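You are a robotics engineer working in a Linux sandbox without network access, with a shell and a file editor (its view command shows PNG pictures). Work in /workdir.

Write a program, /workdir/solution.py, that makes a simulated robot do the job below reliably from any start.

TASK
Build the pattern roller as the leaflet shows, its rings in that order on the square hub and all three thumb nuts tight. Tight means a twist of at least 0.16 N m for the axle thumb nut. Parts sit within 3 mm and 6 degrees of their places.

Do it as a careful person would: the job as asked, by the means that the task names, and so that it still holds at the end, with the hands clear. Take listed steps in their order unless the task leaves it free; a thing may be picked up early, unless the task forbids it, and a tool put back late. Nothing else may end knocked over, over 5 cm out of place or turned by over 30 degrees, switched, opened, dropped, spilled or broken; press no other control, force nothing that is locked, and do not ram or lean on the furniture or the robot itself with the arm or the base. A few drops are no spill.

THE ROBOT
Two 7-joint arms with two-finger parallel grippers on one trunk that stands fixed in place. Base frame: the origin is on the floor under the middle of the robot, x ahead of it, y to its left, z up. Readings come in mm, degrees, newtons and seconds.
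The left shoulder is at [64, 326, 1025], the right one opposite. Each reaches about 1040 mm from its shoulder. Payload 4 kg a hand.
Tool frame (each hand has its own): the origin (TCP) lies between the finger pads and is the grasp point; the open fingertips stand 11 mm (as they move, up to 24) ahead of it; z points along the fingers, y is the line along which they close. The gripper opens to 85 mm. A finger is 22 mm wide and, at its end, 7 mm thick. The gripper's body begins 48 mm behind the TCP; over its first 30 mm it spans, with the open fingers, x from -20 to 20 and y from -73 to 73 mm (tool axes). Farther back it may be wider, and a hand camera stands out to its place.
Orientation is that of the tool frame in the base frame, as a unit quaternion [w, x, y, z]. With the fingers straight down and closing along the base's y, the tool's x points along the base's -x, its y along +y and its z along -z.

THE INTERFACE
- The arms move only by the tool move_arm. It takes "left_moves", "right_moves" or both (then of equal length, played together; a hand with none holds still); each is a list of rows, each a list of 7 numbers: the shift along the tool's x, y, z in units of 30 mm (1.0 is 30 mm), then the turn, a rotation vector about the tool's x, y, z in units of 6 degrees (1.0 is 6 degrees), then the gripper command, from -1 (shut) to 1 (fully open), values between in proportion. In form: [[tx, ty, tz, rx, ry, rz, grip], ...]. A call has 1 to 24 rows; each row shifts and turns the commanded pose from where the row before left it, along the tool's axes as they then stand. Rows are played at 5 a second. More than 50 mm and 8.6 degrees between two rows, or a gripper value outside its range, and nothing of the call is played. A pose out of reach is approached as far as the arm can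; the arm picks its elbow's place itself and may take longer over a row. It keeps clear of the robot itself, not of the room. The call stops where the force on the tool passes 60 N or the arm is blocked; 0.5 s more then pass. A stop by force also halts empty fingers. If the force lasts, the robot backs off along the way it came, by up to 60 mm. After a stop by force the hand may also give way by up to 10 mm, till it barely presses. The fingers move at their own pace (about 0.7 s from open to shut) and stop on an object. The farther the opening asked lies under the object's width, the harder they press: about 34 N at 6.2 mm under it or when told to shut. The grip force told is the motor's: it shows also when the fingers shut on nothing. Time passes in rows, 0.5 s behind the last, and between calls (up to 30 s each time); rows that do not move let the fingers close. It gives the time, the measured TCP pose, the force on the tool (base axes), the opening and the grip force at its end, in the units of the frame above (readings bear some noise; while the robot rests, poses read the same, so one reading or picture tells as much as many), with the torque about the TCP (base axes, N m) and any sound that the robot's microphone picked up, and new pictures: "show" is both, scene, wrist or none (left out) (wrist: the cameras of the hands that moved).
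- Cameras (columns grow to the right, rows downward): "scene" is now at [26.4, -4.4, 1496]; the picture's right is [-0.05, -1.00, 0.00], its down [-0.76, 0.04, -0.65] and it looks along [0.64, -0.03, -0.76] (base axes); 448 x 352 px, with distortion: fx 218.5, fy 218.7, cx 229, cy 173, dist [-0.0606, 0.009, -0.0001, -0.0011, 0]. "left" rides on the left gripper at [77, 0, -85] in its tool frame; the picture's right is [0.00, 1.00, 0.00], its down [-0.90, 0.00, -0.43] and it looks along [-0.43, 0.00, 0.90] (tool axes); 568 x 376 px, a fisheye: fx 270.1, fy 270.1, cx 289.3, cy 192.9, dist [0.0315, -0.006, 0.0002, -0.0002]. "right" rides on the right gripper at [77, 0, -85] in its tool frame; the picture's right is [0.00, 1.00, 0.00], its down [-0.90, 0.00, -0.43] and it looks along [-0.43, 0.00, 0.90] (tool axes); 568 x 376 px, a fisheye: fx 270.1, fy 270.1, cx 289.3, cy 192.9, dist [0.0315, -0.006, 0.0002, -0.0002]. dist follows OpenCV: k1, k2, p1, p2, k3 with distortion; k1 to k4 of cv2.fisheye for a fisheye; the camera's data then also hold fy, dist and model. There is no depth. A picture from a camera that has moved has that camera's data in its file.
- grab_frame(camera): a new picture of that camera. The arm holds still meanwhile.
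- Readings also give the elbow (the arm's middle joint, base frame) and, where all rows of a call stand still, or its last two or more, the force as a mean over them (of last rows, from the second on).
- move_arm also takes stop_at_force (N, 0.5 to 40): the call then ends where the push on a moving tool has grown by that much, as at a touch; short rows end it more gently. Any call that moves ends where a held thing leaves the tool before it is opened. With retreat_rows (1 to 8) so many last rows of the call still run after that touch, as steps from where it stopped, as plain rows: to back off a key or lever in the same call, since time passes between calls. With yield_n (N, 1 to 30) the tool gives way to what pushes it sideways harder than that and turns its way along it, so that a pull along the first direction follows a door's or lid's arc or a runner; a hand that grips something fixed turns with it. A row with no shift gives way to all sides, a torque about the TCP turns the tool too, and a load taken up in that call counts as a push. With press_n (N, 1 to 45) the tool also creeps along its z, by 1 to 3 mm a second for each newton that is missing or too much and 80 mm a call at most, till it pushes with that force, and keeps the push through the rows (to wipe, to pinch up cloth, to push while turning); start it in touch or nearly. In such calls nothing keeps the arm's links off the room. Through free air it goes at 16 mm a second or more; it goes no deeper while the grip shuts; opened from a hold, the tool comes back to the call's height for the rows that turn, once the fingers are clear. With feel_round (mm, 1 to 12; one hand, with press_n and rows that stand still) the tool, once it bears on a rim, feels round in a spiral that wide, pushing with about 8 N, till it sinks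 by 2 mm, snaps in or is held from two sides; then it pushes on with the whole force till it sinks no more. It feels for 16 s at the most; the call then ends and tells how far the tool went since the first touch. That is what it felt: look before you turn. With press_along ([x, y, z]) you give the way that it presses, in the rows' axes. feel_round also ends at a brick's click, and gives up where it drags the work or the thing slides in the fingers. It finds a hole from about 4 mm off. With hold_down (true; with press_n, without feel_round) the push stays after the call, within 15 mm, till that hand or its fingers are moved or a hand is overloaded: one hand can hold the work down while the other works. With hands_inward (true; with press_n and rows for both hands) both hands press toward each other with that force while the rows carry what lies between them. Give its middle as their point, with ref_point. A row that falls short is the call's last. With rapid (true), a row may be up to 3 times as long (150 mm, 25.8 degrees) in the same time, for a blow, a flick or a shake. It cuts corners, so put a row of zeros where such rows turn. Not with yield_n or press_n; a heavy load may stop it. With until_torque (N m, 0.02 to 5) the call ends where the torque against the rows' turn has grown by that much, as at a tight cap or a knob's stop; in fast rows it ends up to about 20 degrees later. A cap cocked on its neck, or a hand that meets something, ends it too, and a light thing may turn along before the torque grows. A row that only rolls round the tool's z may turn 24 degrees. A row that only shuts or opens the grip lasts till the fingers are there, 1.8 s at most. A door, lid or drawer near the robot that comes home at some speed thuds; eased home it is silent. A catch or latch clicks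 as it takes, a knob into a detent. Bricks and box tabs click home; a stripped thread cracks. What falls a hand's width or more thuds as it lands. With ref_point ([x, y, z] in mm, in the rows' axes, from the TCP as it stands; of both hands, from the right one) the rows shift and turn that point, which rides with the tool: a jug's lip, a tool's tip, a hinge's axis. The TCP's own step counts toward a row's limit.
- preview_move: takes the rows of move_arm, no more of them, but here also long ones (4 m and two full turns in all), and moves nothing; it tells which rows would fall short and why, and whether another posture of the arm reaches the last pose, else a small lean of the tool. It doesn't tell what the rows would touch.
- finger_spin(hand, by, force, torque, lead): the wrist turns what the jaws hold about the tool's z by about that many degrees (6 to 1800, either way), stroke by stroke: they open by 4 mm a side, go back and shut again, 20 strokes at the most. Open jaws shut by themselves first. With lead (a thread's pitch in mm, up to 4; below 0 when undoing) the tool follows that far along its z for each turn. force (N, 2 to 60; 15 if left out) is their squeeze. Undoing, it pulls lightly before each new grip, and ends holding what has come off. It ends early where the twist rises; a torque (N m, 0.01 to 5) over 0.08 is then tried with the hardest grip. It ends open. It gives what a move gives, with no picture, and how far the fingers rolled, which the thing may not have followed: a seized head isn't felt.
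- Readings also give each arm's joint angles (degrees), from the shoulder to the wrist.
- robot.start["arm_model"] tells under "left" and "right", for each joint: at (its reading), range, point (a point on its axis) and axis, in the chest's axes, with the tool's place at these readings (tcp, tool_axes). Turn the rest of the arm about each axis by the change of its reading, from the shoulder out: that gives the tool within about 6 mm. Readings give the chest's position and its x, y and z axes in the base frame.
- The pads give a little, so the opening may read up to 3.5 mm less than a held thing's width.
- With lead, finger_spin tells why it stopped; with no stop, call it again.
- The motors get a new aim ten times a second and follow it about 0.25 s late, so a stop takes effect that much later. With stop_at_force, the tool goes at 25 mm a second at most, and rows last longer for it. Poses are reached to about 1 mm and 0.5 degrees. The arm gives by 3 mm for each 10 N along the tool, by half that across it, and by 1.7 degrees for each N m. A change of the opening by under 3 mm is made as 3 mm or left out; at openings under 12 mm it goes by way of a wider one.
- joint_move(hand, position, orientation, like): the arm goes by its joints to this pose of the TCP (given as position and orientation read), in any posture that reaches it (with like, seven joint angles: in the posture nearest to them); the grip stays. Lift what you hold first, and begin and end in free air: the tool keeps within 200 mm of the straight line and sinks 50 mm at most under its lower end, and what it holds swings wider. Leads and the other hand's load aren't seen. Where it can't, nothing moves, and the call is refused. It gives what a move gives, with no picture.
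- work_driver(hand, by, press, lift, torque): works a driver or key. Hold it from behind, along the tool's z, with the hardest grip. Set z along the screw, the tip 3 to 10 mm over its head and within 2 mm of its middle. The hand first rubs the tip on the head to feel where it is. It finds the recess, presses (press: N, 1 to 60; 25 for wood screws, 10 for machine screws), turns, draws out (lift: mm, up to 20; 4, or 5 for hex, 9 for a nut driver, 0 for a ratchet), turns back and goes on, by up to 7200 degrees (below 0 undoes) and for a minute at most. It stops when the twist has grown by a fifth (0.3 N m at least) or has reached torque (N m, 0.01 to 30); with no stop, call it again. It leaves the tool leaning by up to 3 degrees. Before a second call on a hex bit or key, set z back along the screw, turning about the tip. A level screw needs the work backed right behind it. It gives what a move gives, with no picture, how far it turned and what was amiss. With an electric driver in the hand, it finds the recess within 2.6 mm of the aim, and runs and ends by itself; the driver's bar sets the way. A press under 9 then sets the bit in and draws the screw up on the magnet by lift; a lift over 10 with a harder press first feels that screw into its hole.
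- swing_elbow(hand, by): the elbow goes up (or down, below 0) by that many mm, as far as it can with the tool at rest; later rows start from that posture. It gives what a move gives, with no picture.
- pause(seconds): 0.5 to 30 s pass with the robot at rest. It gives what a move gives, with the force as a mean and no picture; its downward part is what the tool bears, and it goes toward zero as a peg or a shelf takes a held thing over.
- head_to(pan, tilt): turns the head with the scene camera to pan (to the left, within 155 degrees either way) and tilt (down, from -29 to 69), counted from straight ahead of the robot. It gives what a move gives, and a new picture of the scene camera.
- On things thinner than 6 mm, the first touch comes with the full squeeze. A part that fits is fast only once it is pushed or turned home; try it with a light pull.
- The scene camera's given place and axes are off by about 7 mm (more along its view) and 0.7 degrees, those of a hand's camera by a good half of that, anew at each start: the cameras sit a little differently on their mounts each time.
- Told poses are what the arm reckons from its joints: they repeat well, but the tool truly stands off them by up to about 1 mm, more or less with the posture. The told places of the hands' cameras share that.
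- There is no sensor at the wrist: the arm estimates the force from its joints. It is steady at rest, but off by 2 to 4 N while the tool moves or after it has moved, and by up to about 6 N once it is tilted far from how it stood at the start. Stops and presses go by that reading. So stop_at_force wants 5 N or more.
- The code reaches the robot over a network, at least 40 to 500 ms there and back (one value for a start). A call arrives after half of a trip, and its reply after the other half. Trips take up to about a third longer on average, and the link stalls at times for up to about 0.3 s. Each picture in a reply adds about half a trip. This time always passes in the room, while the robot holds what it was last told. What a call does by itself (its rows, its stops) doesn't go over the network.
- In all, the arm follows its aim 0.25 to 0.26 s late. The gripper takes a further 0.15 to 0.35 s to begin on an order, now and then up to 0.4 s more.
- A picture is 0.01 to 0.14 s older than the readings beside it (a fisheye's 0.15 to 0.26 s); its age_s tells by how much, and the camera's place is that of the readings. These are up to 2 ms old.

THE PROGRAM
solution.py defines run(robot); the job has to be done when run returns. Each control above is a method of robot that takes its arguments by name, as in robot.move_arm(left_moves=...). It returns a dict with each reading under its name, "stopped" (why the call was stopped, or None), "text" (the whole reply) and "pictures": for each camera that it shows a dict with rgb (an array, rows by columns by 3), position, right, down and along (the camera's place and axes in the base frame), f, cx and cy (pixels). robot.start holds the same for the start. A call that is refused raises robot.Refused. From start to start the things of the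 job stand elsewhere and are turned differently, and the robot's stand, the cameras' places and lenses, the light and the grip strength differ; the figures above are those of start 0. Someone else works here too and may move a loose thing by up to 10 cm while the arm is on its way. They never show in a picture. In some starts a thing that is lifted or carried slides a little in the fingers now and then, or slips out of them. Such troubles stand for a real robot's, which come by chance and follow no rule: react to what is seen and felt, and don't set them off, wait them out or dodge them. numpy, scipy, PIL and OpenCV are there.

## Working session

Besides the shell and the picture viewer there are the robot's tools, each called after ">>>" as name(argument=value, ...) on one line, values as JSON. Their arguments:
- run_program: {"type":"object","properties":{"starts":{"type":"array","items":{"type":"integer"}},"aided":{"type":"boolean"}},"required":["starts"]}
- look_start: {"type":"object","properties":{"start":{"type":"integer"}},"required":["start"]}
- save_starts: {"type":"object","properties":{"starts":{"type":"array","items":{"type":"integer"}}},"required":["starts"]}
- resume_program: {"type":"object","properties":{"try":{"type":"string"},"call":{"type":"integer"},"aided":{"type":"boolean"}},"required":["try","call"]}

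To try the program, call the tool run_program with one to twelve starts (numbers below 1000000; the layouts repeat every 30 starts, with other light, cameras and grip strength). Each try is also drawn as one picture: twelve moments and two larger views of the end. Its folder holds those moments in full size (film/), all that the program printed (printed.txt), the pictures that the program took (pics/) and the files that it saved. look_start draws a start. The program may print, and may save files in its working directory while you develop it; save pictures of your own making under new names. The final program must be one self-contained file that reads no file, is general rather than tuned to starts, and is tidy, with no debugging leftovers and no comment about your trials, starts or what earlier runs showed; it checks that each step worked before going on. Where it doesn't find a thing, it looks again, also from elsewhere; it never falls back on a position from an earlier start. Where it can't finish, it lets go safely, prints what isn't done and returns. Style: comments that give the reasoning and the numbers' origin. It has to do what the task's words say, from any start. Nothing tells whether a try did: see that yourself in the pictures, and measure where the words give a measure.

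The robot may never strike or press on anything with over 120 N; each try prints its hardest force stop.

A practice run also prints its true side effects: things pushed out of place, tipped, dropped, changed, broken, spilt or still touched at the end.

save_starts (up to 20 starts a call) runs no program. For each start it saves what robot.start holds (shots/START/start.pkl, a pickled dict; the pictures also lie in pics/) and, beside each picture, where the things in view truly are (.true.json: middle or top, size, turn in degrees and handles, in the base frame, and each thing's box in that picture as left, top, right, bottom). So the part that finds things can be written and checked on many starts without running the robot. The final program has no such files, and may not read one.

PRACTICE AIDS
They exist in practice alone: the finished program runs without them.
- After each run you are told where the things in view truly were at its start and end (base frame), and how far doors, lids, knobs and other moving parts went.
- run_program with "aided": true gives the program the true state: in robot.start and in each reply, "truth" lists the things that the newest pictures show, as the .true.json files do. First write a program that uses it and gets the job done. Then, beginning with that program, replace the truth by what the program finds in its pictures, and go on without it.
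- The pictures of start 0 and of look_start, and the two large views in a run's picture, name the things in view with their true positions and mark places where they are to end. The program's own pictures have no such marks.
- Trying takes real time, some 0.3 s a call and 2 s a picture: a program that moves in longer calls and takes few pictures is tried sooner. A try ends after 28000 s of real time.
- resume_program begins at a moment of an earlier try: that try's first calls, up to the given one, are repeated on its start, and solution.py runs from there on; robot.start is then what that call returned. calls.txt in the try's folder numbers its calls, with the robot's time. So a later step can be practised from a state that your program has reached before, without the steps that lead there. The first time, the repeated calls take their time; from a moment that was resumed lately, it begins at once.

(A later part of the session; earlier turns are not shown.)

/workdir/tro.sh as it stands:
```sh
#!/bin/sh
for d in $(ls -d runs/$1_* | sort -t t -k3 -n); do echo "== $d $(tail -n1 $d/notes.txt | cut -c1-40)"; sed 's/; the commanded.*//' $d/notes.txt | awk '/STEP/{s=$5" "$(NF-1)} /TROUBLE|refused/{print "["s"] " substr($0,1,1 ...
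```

```bash
cd /workdir && ./tro.sh 025
```

```text
== runs/025_start1 Stopped: the nut wasn't found. Not done:
[nut 118.5] 581 TROUBLE the right arm was stopped: stopped in row 2 (right hand): the held thing left the tool
[nut 118.5] 771 TROUBLE the nut is no longer where it was
[nut 118.5] 857 TROUBLE the nut is no longer where it was
[nut 118.5] 968 TROUBLE the nut isn't seen at its seat
[nut 118.5] 1058 TROUBLE the nut isn't seen at its seat
[nut 118.5] 1112 TROUBLE the nut wasn't found
[nut 118.5] 1174 TROUBLE the nut wasn't found
[nut 118.5] 1234 TROUBLE the nut wasn't found
== runs/025_start4 Stopped: the foam doesn't keep still. No
[sleeve 5] 140 TROUBLE the sleeve is no longer where it was
[foam 13] 531 TROUBLE the foam doesn't keep still
[foam 13] 607 TROUBLE the foam is no longer where it was
[foam 13] 700 TROUBLE the foam doesn't keep still
[foam 13] 799 TROUBLE the foam doesn't keep still
[foam 13] 893 TROUBLE the foam doesn't keep still
[foam 13] 984 TROUBLE the foam doesn't keep still
[foam 13] 1077 TROUBLE the foam doesn't keep still
== runs/025_start6 Stopped: the nut wasn't found. Not done:
[foam 13] 416 TROUBLE the left arm fell short
[nut 118.5] 678 TROUBLE the right arm fell short
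[nut 118.5] 810 TROUBLE the nut wasn't found
[nut 118.5] 860 TROUBLE the nut wasn't found
[nut 118.5] 918 TROUBLE the nut wasn't found
[nut 118.5] 974 TROUBLE the nut wasn't found
[nut 118.5] 1030 TROUBLE the nut wasn't found
[nut 118.5] 1087 TROUBLE the nut wasn't found
[nut 118.5] 1144 TROUBLE the nut wasn't found
== runs/025_start7 The roller is built and its three nuts a
== runs/025_start10 The roller is built and its three nuts a
[sleeve 5] 135 TROUBLE the sleeve is no longer where it was
[foam 13] 530 TROUBLE the foam isn't seen in the fingers
[foam 13] 615 TROUBLE the foam isn't seen in the fingers
[foam 13] 699 TROUBLE the foam is no longer where it was
[three three] 1649 TROUBLE a nut doesn't get tight
== runs/025_start12 The roller is built and its three nuts a
[three three] 1185 TROUBLE a nut doesn't get tight
[three three] 1393 TROUBLE a nut doesn't get tight
== runs/025_start13 The roller is built and its three nuts a
[foam 13] 419 TROUBLE the foam isn't seen in the fingers
[foam 13] 500 TROUBLE the foam is no longer where it was
[sleeve 70] 719 TROUBLE the sleeve doesn't keep still
[sleeve 70] 796 TROUBLE the sleeve doesn't keep still
[nut 118.5] 1020 TROUBLE the nut doesn't keep still
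[nut 118.5] 1131 TROUBLE the nut is no longer where it was
[nut 118.5] 1200 TROUBLE the nut is no longer where it was
[nut 118.5] 1271 TROUBLE the nut is no longer where it was
[three three] 1929 TROUBLE a nut doesn't get tight
== runs/025_start16 The roller is built and its three nuts a
[flower 41] 298 TROUBLE the flower is no longer where it was
== runs/025_start20 The roller is built and its three nuts a
[three three] 1297 TROUBLE a nut doesn't get tight
== runs/025_start24 Stopped: the nut is no longer where it w
[sleeve 5] 125 TROUBLE the sleeve is no longer where it was
[nut 118.5] 708 TROUBLE the nut is no longer where it was
[nut 118.5] 788 TROUBLE the fingers didn't get round the nut
[nut 118.5] 860 TROUBLE the nut is no longer where it was
[nut 118.5] 933 TROUBLE the nut is no longer where it was
[nut 118.5] 1001 TROUBLE the nut is no longer where it was
[nut 118.5] 1071 TROUBLE the nut is no longer where it was
[nut 118.5] 1142 TROUBLE the nut is no longer where it was
== runs/025_start25 Stopped: a nut doesn't get tight. Not do
[nut 118.5] 651 TROUBLE the nut is no longer where it was
[nut 118.5] 795 TROUBLE the nut isn't seen at its seat
[nut 118.5] 879 TROUBLE the nut isn't seen at its seat
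[nut 118.5] 974 TROUBLE the nut isn't seen at its seat
[nut 118.5] 1027 TROUBLE the frame wasn't found
[nut 118.5] 1099 TROUBLE the frame wasn't found
[three three] 2314 TROUBLE a nut doesn't get tight
[three three] 2380 TROUBLE the frame wasn't found
[three three] 3164 TROUBLE a nut doesn't get tight
[three three] 3227 TROUBLE the frame wasn't found
[three three] 3302 TROUBLE the frame wasn't found
[three three] 4077 TROUBLE a nut doesn't get tight
[three three] 4845 TROUBLE a nut doesn't get tight
== runs/025_start27 Stopped: the nut is no longer where it w
[bush 5] 201 TROUBLE the bush is no longer where it was
[nut 118.5] 783 TROUBLE the nut is no longer where it was
[nut 118.5] 842 TROUBLE the nut is no longer where it was
[nut 118.5] 886 TROUBLE the nut wasn't found
[nut 118.5] 966 TROUBLE the nut is no longer where it was
[nut 118.5] 1036 TROUBLE the nut is no longer where it was
[nut 118.5] 1107 TROUBLE the nut is no longer where it was
[nut 118.5] 1177 TROUBLE the nut is no longer where it was
```

```bash
cd /workdir && ls && wc -l src/*.py
```

```text
a.txt
b.txt
ba.py
ba2.py
ba3.py
brd.py
cal.py
chk.py
cols.py
cup.py
dev.py
dims.py
dims2.py
dims3.py
drift.py
e1.py
e2.py
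e3.py
e4.py
ed.py
fnd.py
h2.py
handv.py
hard.py
leaf.py
lib.py
masks.py
mk.sh
mont.py
mos.py
mp.py
nutm.py
o1.txt
o2.txt
pads.py
pics
pl.py
res.py
runs
rv.py
sheet.py
shots
solution.py
src
src_bak1
start0
surv.py
tro.sh
up.py
v
    12 src/00_head.py
   214 src/10_geom.py
    84 src/15_parts.py
    33 src/17_hand.py
   189 src/20_cam.py
   113 src/22_calib.py
    48 src/24_boards.py
   222 src/26_find.py
   188 src/30_arm.py
    70 src/32_bench.py
   152 src/34_grips.py
    40 src/36_steps.py
   278 src/40_job.py
   262 src/42_build.py
    88 src/base0.py
    37 src/dev_tail.py
    14 src/t1.py
     6 src/t10.py
    18 src/t11.py
    39 src/t2.py
    39 src/t3.py
    27 src/t4.py
    60 src/t5.py
    22 src/t6.py
    12 src/t7.py
    13 src/t8.py
     2 src/t9.py
    37 src/tb.py
    26 src/tn.py
    15 src/tr.py
  2360 total
```

```bash
cd /workdir && cat src/42_build.py
```

```text
# ---------------------------------------------------------------- building

# With its axles this far to the left of straight ahead, the frame turns its handle toward the right arm.
FRAME_HEADING = 60
# On the frame: the hand that steadies it lies low along the handle, 40 mm clear of the one that turns the nuts.
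STEADYING = shift(-90, 0, 55) @ pose(R=leaning(0, 64)) @ shift(z=-6)
TRIES = 7
TWIST = 0.25
# Where to try next (mm) when a part has landed on a rim instead of going over it: two rings of six and twelve.
PECKS = np.vstack([[0, 0], circle(0.9, sides=6), circle(1.8, sides=12)])


def turning_grip(arm, frame, post, height):
    """The upright hand round a nut whose foot is at this height, the fingertips 2.5 mm short of that foot."""
    foot = apply(frame, [*post, height])
    return pose(foot + (2.5 + tip_ahead(27.4)) * EZ, leaning(heading(foot - arm.shoulder), 0))


class Builder(Handler):
    """Puts the parts on the frame and tightens the nuts."""

    def __init__(self, robot):
        super().__init__(robot)
        self.slack = list(POSTS)

    def finishing_strain(self, frame):
        """How awkward it is to tighten the nuts with the frame at this pose."""
        left, right = self.arms
        return right.strain(frame @ STEADYING) + max(left.strain(turning_grip(left, frame, post, NUT_HOME))
                                                     for post in POSTS)

    def frame_places(self):
        """Goals for the frame between the boards: within both arms' reach, and well in from the table's edge."""
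        bench = self.bench
        middle = (bench.boards[0][1, 3] + bench.boards[1][1, 3]) / 2
        outline = np.vstack([SHAPES["frame"].corners, apply(spin(180), SHAPES["handle"].corners)])
        places, costs = next(bench.resting_places(bench.frame, [turn(FRAME_HEADING * EZ)], range(560, 720, 10),
                                                  middle + np.arange(-100, 101, 10), outline, 90))
        x, y = places[:, :2, 3].T
        costs += (np.maximum(0, bench.edge + 150 - x) / 70) ** 2 + (np.maximum(0, y - 20) / 60) ** 2
        costs += [self.finishing_strain(place) for place in places]
        if not np.isfinite(costs).any():
            raise Trouble("there is no free place for the frame")
        return [(places[k], costs[k] - costs.min()) for k in np.argsort(costs)[:5]]

    def place_frame(self):
        plan = self.fetch([self.bench.frame], self.frame_places(), False)
        self.set_down(plan.arm, plan.goal)

    def measure_frame(self, view, covers=()):
        bench = self.bench
        covers = [*covers, *covers_of(bench.loose + bench.placed("handle", "nut"), bench.frame.middle)]
        place = fit_pose([view], bench.built.shape, bench.frame.pose, (4, 4, 0.7, 0, 0, 4), covers, (9, 6, 4, 3, 2, 2))
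        score = score_of([view], bench.built, place, covers)
        self.note(f"  frame s{score:.2f} {place[:3, 3] - bench.frame.pose[:3, 3]} {heading(place[:3, 0]):.1f}")
        if score < 0.4:
            raise Trouble("the frame is no longer where it was")
        bench.frame.pose = place

    def sight(self, arm, step, seat):
        """Looks at the held part and the frame in one picture, so that the camera's errors drop out of the aim.

        The part waits right over its post, where the camera looks through its bore and a slip does least harm.
        Only the foam, which would hide the frame from there, waits 60 mm short.
        """
        tool = self.bench.frame.pose @ seat @ inv(arm.in_hand)
        above = shift(z=THREAD_TOP + 12 - step.seat) @ tool
        waiting = shift(*-60 * (step.kind.name == "foam") * ahead_of(above)) @ above
        arm.travel(waiting, then=(above, tool, above), tops=self.bench.tops(None), picture=True)
        view = arm.view()
        self.measure_in_hand(arm, view)
        self.measure_frame(view, [(step.kind.shape, arm.pose @ arm.in_hand)])

    def confirm(self, arm, step, seat):
        """Looks at the part on its post from above and aside, where a wrong height shows as a shift."""
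        bench = self.bench
        above = at_height(arm.pose, max(arm.pose[2, 3], arm.level(arm.pose, arm.pose)))
        arm.move(above, shift(*-65 * ahead_of(above)) @ above, picture=True)
        view = arm.view()
        self.measure_frame(view, [(step.kind.shape, bench.frame.pose @ seat)])
        place, covers = bench.frame.pose @ seat, covers_of(bench.parts(), bench.frame.middle)
        fitted = fit_pose([view], step.kind.shape, place, (0.5, 0.5, 5, 0, 0, 3 * bool(step.kind.fold)), covers)
        (edges, colour), high = agreement([view], step.kind, fitted, covers), fitted[2, 3] - place[2, 3]
        self.note(f"  confirm {edges:.2f} {colour:.2f} dz {high:.1f} yaw {heading((fitted @ inv(place))[:3, 0]):.1f}")
        # In flat light the white bush shows little more than its outline and its colour.
        if edges < (0.25 if colour > 0.6 else 0.45) or abs(high) > 5:
            raise Trouble(f"the {step.kind.name} isn't seen at its seat")

    def lower(self, arm, step, seat):
        """Lowers the held part to its seat, pecking round where it lands on a rim; tells whether it got there."""
        def tool(height, offset):
            return shift(*offset, height - step.seat) @ self.bench.frame.pose @ seat @ inv(arm.in_hand)

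        def height():
            return (arm.pose @ arm.in_hand - self.bench.frame.pose @ seat)[2, 3] + step.seat

        # The last stretch before the tip already goes down, so the joints' friction lags as it will from there on.
        arm.go(tool(THREAD_TOP + 6, (0, 0)), step=4)
        # Heights are known to 3 mm, and no rim that could hold a part up is within 8 mm of its seat.
        centre, peck, stuck, home = np.zeros(2), 0, np.inf, step.seat + 5
        while peck < len(PECKS):
            offset = centre + PECKS[peck]
            if peck:
                arm.move(shift(z=4) @ arm.pose, tool(stuck + 4, offset))
            # A stop takes hold a quarter of a second late: rows of 1.5 mm keep the push at a rim under 12 N.
            marks = [z for z in np.arange(height() - 1.5, step.seat - 2.5, -1.5)
                     if min(abs(z - gate) for gate in (*step.gates, step.seat)) < 4.5]
            free = arm.move(*[tool(z, offset) for z in marks + [step.seat - 2.5]], stop_at_force=step.push + 5 * (peck > 6))
            self.note(f"  lower h{height():.1f}/{step.seat} off{offset} F{arm.force} {'' if free else arm.reply['stopped'][:16]}")
            arm.check_load()
            if arm.holds_foam or home <= height() < stuck - 4:
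                # It may have slid in the fingers. Low on its post it can't be seen, and is taken not to have.
                with suppress(Trouble):
                    self.measure_in_hand(arm, arm.view(), [(self.bench.built.shape, self.bench.frame.pose)])
            if height() < home:
                return True
            if height() < stuck - 4:
                centre, peck, stuck = offset, 0, height()
            peck += 1
        return False

    def fit(self, step):
        bench = self.bench
        parts = [part for part in bench.loose if part.kind is step.kind]
        if not parts:
            raise Trouble(f"the {step.kind.name} wasn't found")
        goals = [(bench.frame.pose @ seat, 0.0) for seat in step.seats()]
        for part in parts:
            for seat, (place, _) in zip(step.seats(), goals):
                away, turned = distance_between(part.pose, place, step.kind)
                if away < 3.5 and turned < 10:
                    bench.loose.remove(part)
                    return bench.add(Part(step.kind, seat))
        # One that hangs on the post is in the way of any other.
        post = apply(bench.frame.pose, [*step.post, 0])
        plan = self.fetch([part for part in parts if norm((part.middle - post)[:2]) < 8] or parts, goals, True)
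        arm, seat = plan.arm, inv(bench.frame.pose) @ plan.goal
        for _ in range(2):
            self.sight(arm, step, seat)
            if self.lower(arm, step, seat):
                self.let_go(arm)
                self.confirm(arm, step, seat)
                return bench.add(Part(step.kind, seat))
        raise Trouble(f"the {step.kind.name} doesn't go down its post")

    def attempt(self, action, step=None):
        """Does the action. After a trouble it looks over the whole table, from two heights in turn, and tries anew."""
        for number in range(TRIES):
            raised = 50 * (number % 3 == 2)
            try:
                if number:
                    self.empty_hands()
                if not self.bench.frame:
                    self.first_look(raised)
                elif number:
                    self.look_again(raised, step)
                return action()
            except (Trouble, self.robot.Refused) as trouble:
                self.note("TROUBLE", trouble)
                if number == TRIES - 1:
                    raise

    def hold_handle(self):
        """Takes the handle with the right hand. Closing on it also sets it square, within its play on the post."""
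        arm, bench = self.arms[1], self.bench
        self.use(arm)
        arm.opening, tool = 29 + 3 * PLAY, bench.frame.pose @ STEADYING
        arm.travel(at_height(tool, arm.level(tool, tool)), then=(tool,), picture=True)
        self.measure_frame(arm.view())
        arm.go(shift(z=35) @ bench.frame.pose @ STEADYING, step=25, picture=True)
        self.measure_frame(arm.view())
        tool = bench.frame.pose @ STEADYING
        if arm.move(shift(z=5) @ tool, tool, stop_at_force=8):
            arm.open_to(0)
        self.note(f" handle gap {arm.gap} F{arm.force} J{arm.joints}")
        if not 24 < arm.gap < 31:
            raise Trouble("the fingers didn't get round the handle")

    def free_handle(self):
        arm = self.arms[1]
        arm.open_to(29 + 3 * PLAY)
        arm.go(at_height(arm.pose, arm.level(arm.pose, arm.pose)), picture=True)

    def misfit(self, view, part, covers):
        """Score, height (mm) and turn (degrees) by which a fitted part is off its place on the frame."""
        place, turns = self.bench.frame.pose @ part.pose, part.kind.fold > 0
        fits = [fit_pose([view], part.kind.shape, shift(z=z) @ place, (0.4, 0.4, 4, 0, 0, 3 * turns), covers, axes=place)
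                for z in (0, 4, 8)]
        scores = [agreement([view], part.kind, fitted, covers)[0] for fitted in fits]
        change = fits[np.argmax(scores)] @ inv(place)
        self.note(f"  misfit {part.kind.name} s{max(scores):.2f} dz {change[2, 3]:.1f} yaw {heading(change[:3, 0]):.1f}")
        return max(scores), change[2, 3], heading(change[:3, 0])

    def tighten(self, post):
        """Runs a nut down with the left hand, until it is seen on the plate and has twice withstood the twist."""
        arm, bench, nut = self.arms[0], self.bench, Part(KINDS["nut"], shift(*post, NUT_HOME))
        withstood = 0
        # A call makes two to three of the six turns.
        for _ in range(9):
            arm.opening, tool = 27.4 + PLAY, turning_grip(arm, bench.frame.pose, post, NUT_CAUGHT)
            arm.travel(shift(z=25) @ tool, then=(tool,), picture=True)
            view = arm.view()
            self.measure_frame(view)
            score, high, _ = self.misfit(view, nut, covers_of([bench.frame], bench.frame.middle))
            if score < 0.4:
                raise Trouble("a nut isn't seen on its post")
            if withstood >= 2 and high < 2:
                return
            tool = turning_grip(arm, bench.frame.pose, post, NUT_HOME + max(high, 0))
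            arm.move(shift(z=16) @ tool, shift(z=5) @ tool, tool, stop_at_force=8)
            arm.read(self.robot.finger_spin(hand=arm.name, by=1800, lead=PITCH, torque=TWIST))
            brief(arm, f"spin z{arm.pose[2, 3] - tool[2, 3]:.1f} R F{np.array(arm.reply['right_ft_force'])}")
            withstood = withstood + 1 if "torque asked" in (arm.reply["stopped"] or "") else 0
        raise Trouble("a nut doesn't get tight")

    def tighten_nuts(self):
        """The frame is too light to stay put under a nut's twist, so the right hand holds it meanwhile."""
        self.arms[1].park()
        self.hold_handle()
        while self.slack:
            self.tighten(self.slack[-1])
            self.slack.pop()
        self.free_handle()

    def square_handle(self):
        """The twist has turned the frame within the handle's play of 5 degrees; this takes that back."""
        arm, bench = self.arms[1], self.bench
        handle = next(part for part in bench.fitted if part.kind.name == "handle")
        for _ in range(3):
            self.hold_handle()
            self.free_handle()
            view = arm.view()
            self.measure_frame(view)
            score, _, turned = self.misfit(view, handle, [(bench.built.shape, bench.frame.pose)])
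            if score > 0.4 and abs(turned) < 3.5:
                return
        raise Trouble("the handle doesn't point straight away from the axles")

    def withdraw(self):
        """Leaves the hands empty and clear of the work, as far as they can still be moved."""
        for action in (self.empty_hands, self.empty_hands, *[arm.park for arm in self.arms]):
            with suppress(Trouble, self.robot.Refused):
                action()


def run(robot):
    builder = Builder(robot)
    work = [("stand the frame where both arms reach it", builder.place_frame, None),
            *[(f"fit the {step}", partial(builder.fit, step), step) for step in STEPS],
            ("tighten the three nuts", builder.tighten_nuts, None),
            ("set the handle square", builder.square_handle, None)]
    try:
        while work:
            builder.note("STEP", work[0][0]); dump(builder, len(work))
            builder.attempt(*work[0][1:])
            work.pop(0)
        print("The roller is built and its three nuts are tight.")
    except (Trouble, robot.Refused) as trouble:
        print(f"Stopped: {trouble}. Not done:", "; ".join(name for name, _, _ in work))
    builder.withdraw()
```

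```bash
cd /workdir && cat src/40_job.py
```

```text
# ---------------------------------------------------------------- handling the parts

def ahead_of(tool):
    """The level direction toward which the hand's camera side faces."""
    return unit(np.cross(EZ, tool[:3, 1]))


def distance_between(a, b, kind):
    """How far two poses of a part are apart: at its middle (mm) and in their turn (degrees)."""
    turned = norm(turn_vector(a[:3, :3].T @ b[:3, :3])) if kind.fold else angle_between(a[:3, 2], b[:3, 2])
    return norm(apply(a, kind.shape.middle) - apply(b, kind.shape.middle)), turned


class Handler:
    """Looks for parts, takes them up and sets them down."""

    def __init__(self, robot):
        self.robot, self.bench = robot, Bench()
        self.arms = [Arm(robot, "left"), Arm(robot, "right")]

    def note(self, *words):
        print(f"{max(arm.reply['time_s'] for arm in self.arms):.0f}", *words)

    def use(self, arm):
        """Sends the other arm home before this one moves."""
        for other in self.arms:
            if other is not arm and norm(other.pose[:2, 3] - other.home[:2, 3]) > 40:
                other.park()

    def survey(self, arm, raised=0.0):
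        self.use(arm)
        arm.opening, views = 85.0, []
        arm.park()
        for (x, y, z), azimuth, lean in SURVEY:
            arm.move(camera_at((x, y * arm.side, z + raised), azimuth * arm.side, lean), picture=True)
            views.append(arm.view())
        return views

    def first_look(self, raised):
        """Calibrates both hand cameras on the table's stains, and finds all that stands on it."""
        bench, views = self.bench, []
        for arm in self.arms:
            arm.jump(arm.home)
        for arm in self.arms:
            arm.mount = np.eye(4)
            own = self.survey(arm, raised)
            arm.white = table_tint(own)
            for view in own:
                view.white = arm.white
            arm.mount = calibrate(own)
            views += own
        bench.boards = find_boards(views)
        bench.leaflet = find_leaflet(views, bench.boards)
        self.take_stock(views)
        # A part that wasn't seen might be run into.
        if len(bench.parts()) < sum(kind.count for kind in KINDS.values()):
            self.look_again(50 - raised)

    def look_again(self, raised, step=None):
        self.take_stock([view for arm in self.arms for view in self.survey(arm, raised)], step)

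    def empty_hands(self):
        """Frees and lifts both hands. What is still held goes back where it came from."""
        for arm in self.arms:
            arm.move(arm.pose)
            if arm.load and arm.holds():
                self.set_down(arm, arm.load.pose, measure=False)
            elif arm.load or arm.squeeze > 1:
                arm.load = None
                arm.open_to(max(arm.held_gap, arm.gap) + PLAY)
            arm.rise()

    def take_stock(self, views, step=None):
        """Finds the frame and the loose parts anew; those that still lie where they did need no search.

        The part of the step under way may also have fallen onto its post, to its seat or to one of its gates.
        """
        bench, cells = self.bench, table_cells(self.bench.boards)
        places = [bench.frame.pose] if bench.frame else []
        frame = [judged(views, bench.built, place, bench.loose) for place in places]
        if not frame or frame[0].score < DOUBTFUL:
            spots = likely_cells(views, KINDS["frame"], cells)
            frame += [judged(views, bench.built, place, []) for _, place in
                      rough_places(views, bench.built, [0], spots, bench.boards)[:12]]
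        frame = max(frame, key=by_score, default=None)
        if not frame or frame.score < DOUBTFUL:
            raise Trouble("the frame wasn't found")
        bench.frame = Part(KINDS["frame"], frame.pose)
        before, bench.loose = bench.loose, []
        for part in before:
            now = judged(views, part.kind, part.pose, bench.parts())
            if now.score > SURE and not any(now.overlaps(other) for other in bench.parts()):
                bench.loose.append(now)
        for kind in KINDS.values():
            missing = kind.count - sum(part.kind is kind for part in bench.parts())
            found = find_kind(views, kind, missing, cells, bench.boards, bench.parts()) if missing else []
            if missing and step and kind is step.kind:
                seats = [shift(z=height - step.seat) @ step.seats()[0] for height in (step.seat, *step.gates)]
                for seat in seats:
                    found.append(judged(views, kind, frame.pose @ seat, bench.parts(), (1, 1, 3, 2, 2, 10)))
                    # The post hides some of it, and a fit with so little freedom is seldom good by chance.
                    found[-1].score += 0.1
            for part in sorted(found, key=by_score, reverse=True):
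                if missing and part.score > DOUBTFUL and not any(part.overlaps(other) for other in bench.loose):
                    bench.loose.append(part)
                    missing -= 1
        for part in bench.loose:
            part.pose = at_rest(part, bench.boards)
        self.note("stock", f"{frame.score:.2f}", *[f"{p.kind.name[:3]}{p.score * 100:.0f}" for p in bench.loose])

    def check(self, part, views):
        """Fits a part that rests to close pictures; tells whether it is about where it was thought to be."""
        others = [other for other in self.bench.parts() if other is not part]
        now = judged(views, part.kind, part.pose, others, (4, 4, 1.5, 4, 4, 6))
        now.score = min(now.score, score_of(views[-1:], part.kind, now.pose, covers_of(others, now.middle)))
        moved, turned = distance_between(now.pose, part.pose, part.kind)
        self.note(f"  look {part.kind.name} s{now.score:.2f} moved {moved:.1f} {turned:.1f}")
        if now.score < DOUBTFUL:
            raise Trouble(f"the {part.kind.name} is no longer where it was")
        part.pose = at_rest(now, self.bench.boards)
        return moved < 4 and turned < 8

    def take(self, part, goals, fitting):
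        """Picks the part up with a grip that suits one of the goals, and gives the plan.

        It looks twice on the way down, because the part may have been moved meanwhile.
        """
        for _ in range(4):
            plan = best_plan(self.bench, self.arms, part, goals, fitting)
            if not plan:
                raise Trouble(f"there is no room to grip the {part.kind.name}")
            arm, tool = plan.arm, plan.tool(part, self.bench.boards)
            self.note(f" plan {part.kind.name} {arm.name} cost {plan.cost:.1f} at {part.middle.round()} tilt {angle_between(part.pose[:3, 2], EZ):.0f} pick {desc(tool)} put {desc(plan.goal @ plan.ideal)}")
            self.use(arm)
            if np.abs(arm.joints[[4, 6]]).max() > 100:
                arm.park()
            arm.opening = plan.hold.width + PLAY
            above = at_height(tool, arm.level(tool, tool))
            # A hand that leans out hides the part behind its fingers, unless it stands back a little.
            arm.travel(shift(*-45 * (tool[2, 0] > -0.1) * ahead_of(tool)) @ above, then=(above, tool, above), picture=True)
            views = [arm.view()]
            if not self.check(part, views):
                continue
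            tool = plan.tool(part, self.bench.boards)
            near = shift(*35 * upward(tool)) @ tool
            arm.go(at_height(near, above[2, 3]), near, step=25, picture=True)
            if self.check(part, views + [arm.view()]):
                self.close_on(part, plan)
                return plan
        raise Trouble(f"the {part.kind.name} doesn't keep still")

    def close_on(self, part, plan):
        arm, tool, width = plan.arm, plan.tool(part, self.bench.boards), plan.hold.width
        arm.move(*[shift(*z * upward(tool)) @ tool for z in (25, 5, 2.5, 0)], stop_at_force=8)
        arrived = norm(arm.pose[:3, 3] - tool[:3, 3]) < 3
        if arrived:
            arm.load = part
            # The foam is squeezed by 8 mm only, with 2 N or so, and gets a second to yield.
            arm.open_to(width - 8 if arm.holds_foam else 0, rows=5 if arm.holds_foam else 1)
        self.note(f"  grip {arrived} gap {arm.gap} {arm.squeeze}N F{arm.force} {arm.reply['stopped'] or ''}")
        # The pads give, so the opening reads up to 3.5 mm under the width.
        if not (arrived and (arm.holds_foam or -5 < arm.gap - width < 2)):
            arm.load = None
            self.bench.failed_grips.append(tool)
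            arm.open_to(width + PLAY)
            raise Trouble(f"the fingers didn't get round the {part.kind.name}")
        # Closing has centred the part between the pads; along them it is where it was.
        arm.held_gap = arm.gap
        arm.in_hand = shift(*(inv(arm.pose) @ tool)[:3, 3] * [1, 0, 1]) @ inv(tool) @ part.pose
        if part is not self.bench.frame:
            self.bench.loose.remove(part)
        arm.go(shift(z=18) @ arm.pose, step=4.5 if arm.holds_foam else 9, picture=arm.holds_foam)
        if arm.holds_foam:
            self.measure_in_hand(arm, arm.view())

    def measure_in_hand(self, arm, view, covers=()):
        """Fits the held part's pose. Between the pads it can only slide, and turn about their normal or its own axis."""
        kind, place = arm.load.kind, arm.pose @ arm.in_hand
        arm.check_load()
        closing, twist = arm.pose[:3, 1], np.eye(4)
        if kind.name == "foam":
            kind, twist = squeezed_foam(min(55, round(arm.gap))), spin(heading(closing @ place[:3, :3]))
            place = place @ twist
        across = unit(np.cross(closing, place[:3, 2]))
        pads = arm.pose[:3, 3] + arm.pose[:3, 2] * 10
        axes = pose(pads, np.c_[across, closing, np.cross(across, closing)])
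        spread = (2, 0.4, 2, 0.4, 3, 3 if kind.name in ("leaf", "flower", "spacer") else 0.4)
        # So near the camera, a fit reaches only 2 mm; hence the many starts. The least change is the likeliest.
        best = Part(kind, place, -1)
        for slid, tipped in product((0, 5, 10, 15, 20), (0, 10, -10, 20, -20)):
            for aside in (0, 2.5, -2.5):
                start = shift(*aside * across - slid * EZ) @ about(pads, turn(tipped * closing)) @ place
                fitted = fit_pose([view], kind.shape, start, spread, covers, (8, 6, 4, 3, 2, 2), axes)
                doubt = 0.004 * sum(distance_between(fitted, place, kind))
                best = max(best, Part(kind, fitted, agreement([view], kind, fitted, covers)[0] - doubt), key=by_score)
            if best.score > 0.66:
                break
        change = inv(axes) @ best.pose @ inv(place) @ axes
        self.note(f"  hand s{best.score:.2f} {change[:3, 3]} {turn_vector(change[:3, :3])}")
        if best.score < 0.38:
            raise Trouble(f"the {kind.name} isn't seen in the fingers")
        arm.in_hand = inv(arm.pose) @ best.pose @ inv(twist)

    def let_go(self, arm):
        """Opens the fingers a little and lifts the hand straight off; gives the part at the pose where it was left."""
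        part, width = arm.load, 55 if arm.holds_foam else arm.gap
        part.pose, arm.load = arm.pose @ arm.in_hand, None
        arm.open_to(width + PLAY)
        arm.go(shift(*20 * upward(arm.pose)) @ arm.pose, step=10)
        return part

    def set_down(self, arm, goal, measure=True):
        tool = goal @ inv(arm.in_hand)
        arm.travel(shift(z=25) @ tool, then=(tool,), tops=self.bench.tops(arm.load), picture=measure)
        if measure:
            self.measure_in_hand(arm, arm.view())
        tool = goal @ inv(arm.in_hand)
        arm.move(*[shift(z=z) @ tool for z in (20, 6, 4, 2, 0.5, -1)], stop_at_force=7)
        self.note(f"  down {arm.pose[:3, 3] - tool[:3, 3]} F{arm.force} {arm.reply['stopped'] or ''}")
        part = self.let_go(arm)
        if part.kind.name == "bush":
            part.pose = toppled(part)
        part.pose = at_rest(part, self.bench.boards)
        if part is not self.bench.frame:
            self.bench.loose.append(part)

    def spare_places(self, part, like):
        """Goals within easy reach where a part can wait for a new grip, on its way to a pose like this one.

        It is stood up if that can be done. Else it is laid on its side so that it can be stood up from there.
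        """
        kind, goals = part.kind, []
        ends = [np.eye(3), turn(180 * EX)][:1 + kind.flips]
        attitudes = [like[:3, :3] @ end for end in ends]
        if kind.fold != 1:
            tilts = [tilt for tilt in kind.tilts if 80 < tilt < 120]
            if kind.name == "bush":
                # The hand can't lean as far as the bush must turn, so it is let go just past its tipping points.
                tilts += [30, 130] if like[2, 2] > 0 else [80]
            twist = heading(part.pose[2, :3])
            roll = turn(-(90 * round(twist / 90) if kind.name == "hub" else twist) * EZ)
            attitudes += [turn(-tilt * EY) @ roll for tilt in tilts]
        turns = [turn(yaw * EZ) @ R for R in attitudes for yaw in ALL_ROUND]
        grid = range(520, 760, 15), range(-420, 421, 15)
        for R, (places, costs) in zip(turns, self.bench.resting_places(part, turns, *grid, kind.shape.corners, 60)):
            middles = places[:, :3] @ np.r_[kind.shape.middle, 1]
            costs += (np.hypot(middles[:, 0] - 590, middles[:, 1] - 190 * np.sign(part.middle[1])) / 200) ** 2
            if abs(R[2, 2]) < 0.8:
                # To stand it up, the hand comes with its camera toward the part's top and leans back.
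                tools, strains = places.copy(), []
                for end in ends:
                    tools[:, :3, :3], tools[:, :3, 3] = leaning(heading(R @ end @ like[2, :3]), -30), middles
                    strains += [arm.strain(tools) for arm in self.arms]
                costs += 2 + 2 * (abs(part.pose[2, 2]) < 0.8) + np.min(strains, 0)
            elif kind.fold == 1:
                costs += (angle_between(R[:, 0], like[:3, 0]) / 60) ** 2
            goals += [(places[k], costs[k]) for k in np.argsort(costs)[:7:3] if np.isfinite(costs[k])]
        # A standing bush can be laid down toward any side.
        spins = range(0, 360, 30) if kind.name == "bush" and abs(part.pose[2, 2]) > 0.97 else [0]
        return [(place @ spin(angle), cost) for place, cost in goals for angle in spins]

    def fetch(self, parts, goals, fitting):
        """Takes the handiest of these parts, by way of setting it down elsewhere if that is much easier."""
        def cost(part, places, fitting):
            plan = best_plan(self.bench, self.arms, part, places, fitting) if places else None
            return plan.cost if plan else 99 + part.middle[0] / 1000

        part = min(parts, key=lambda part: cost(part, goals, fitting))
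        for _ in range(4):
            direct = cost(part, goals, fitting)
            places = self.spare_places(part, goals[0][0]) if direct > 4 else []
            if cost(part, places, False) + 4 > direct:
                break
            plan = self.take(part, places, False)
            self.set_down(plan.arm, plan.goal)
        return self.take(part, goals, fitting)
```

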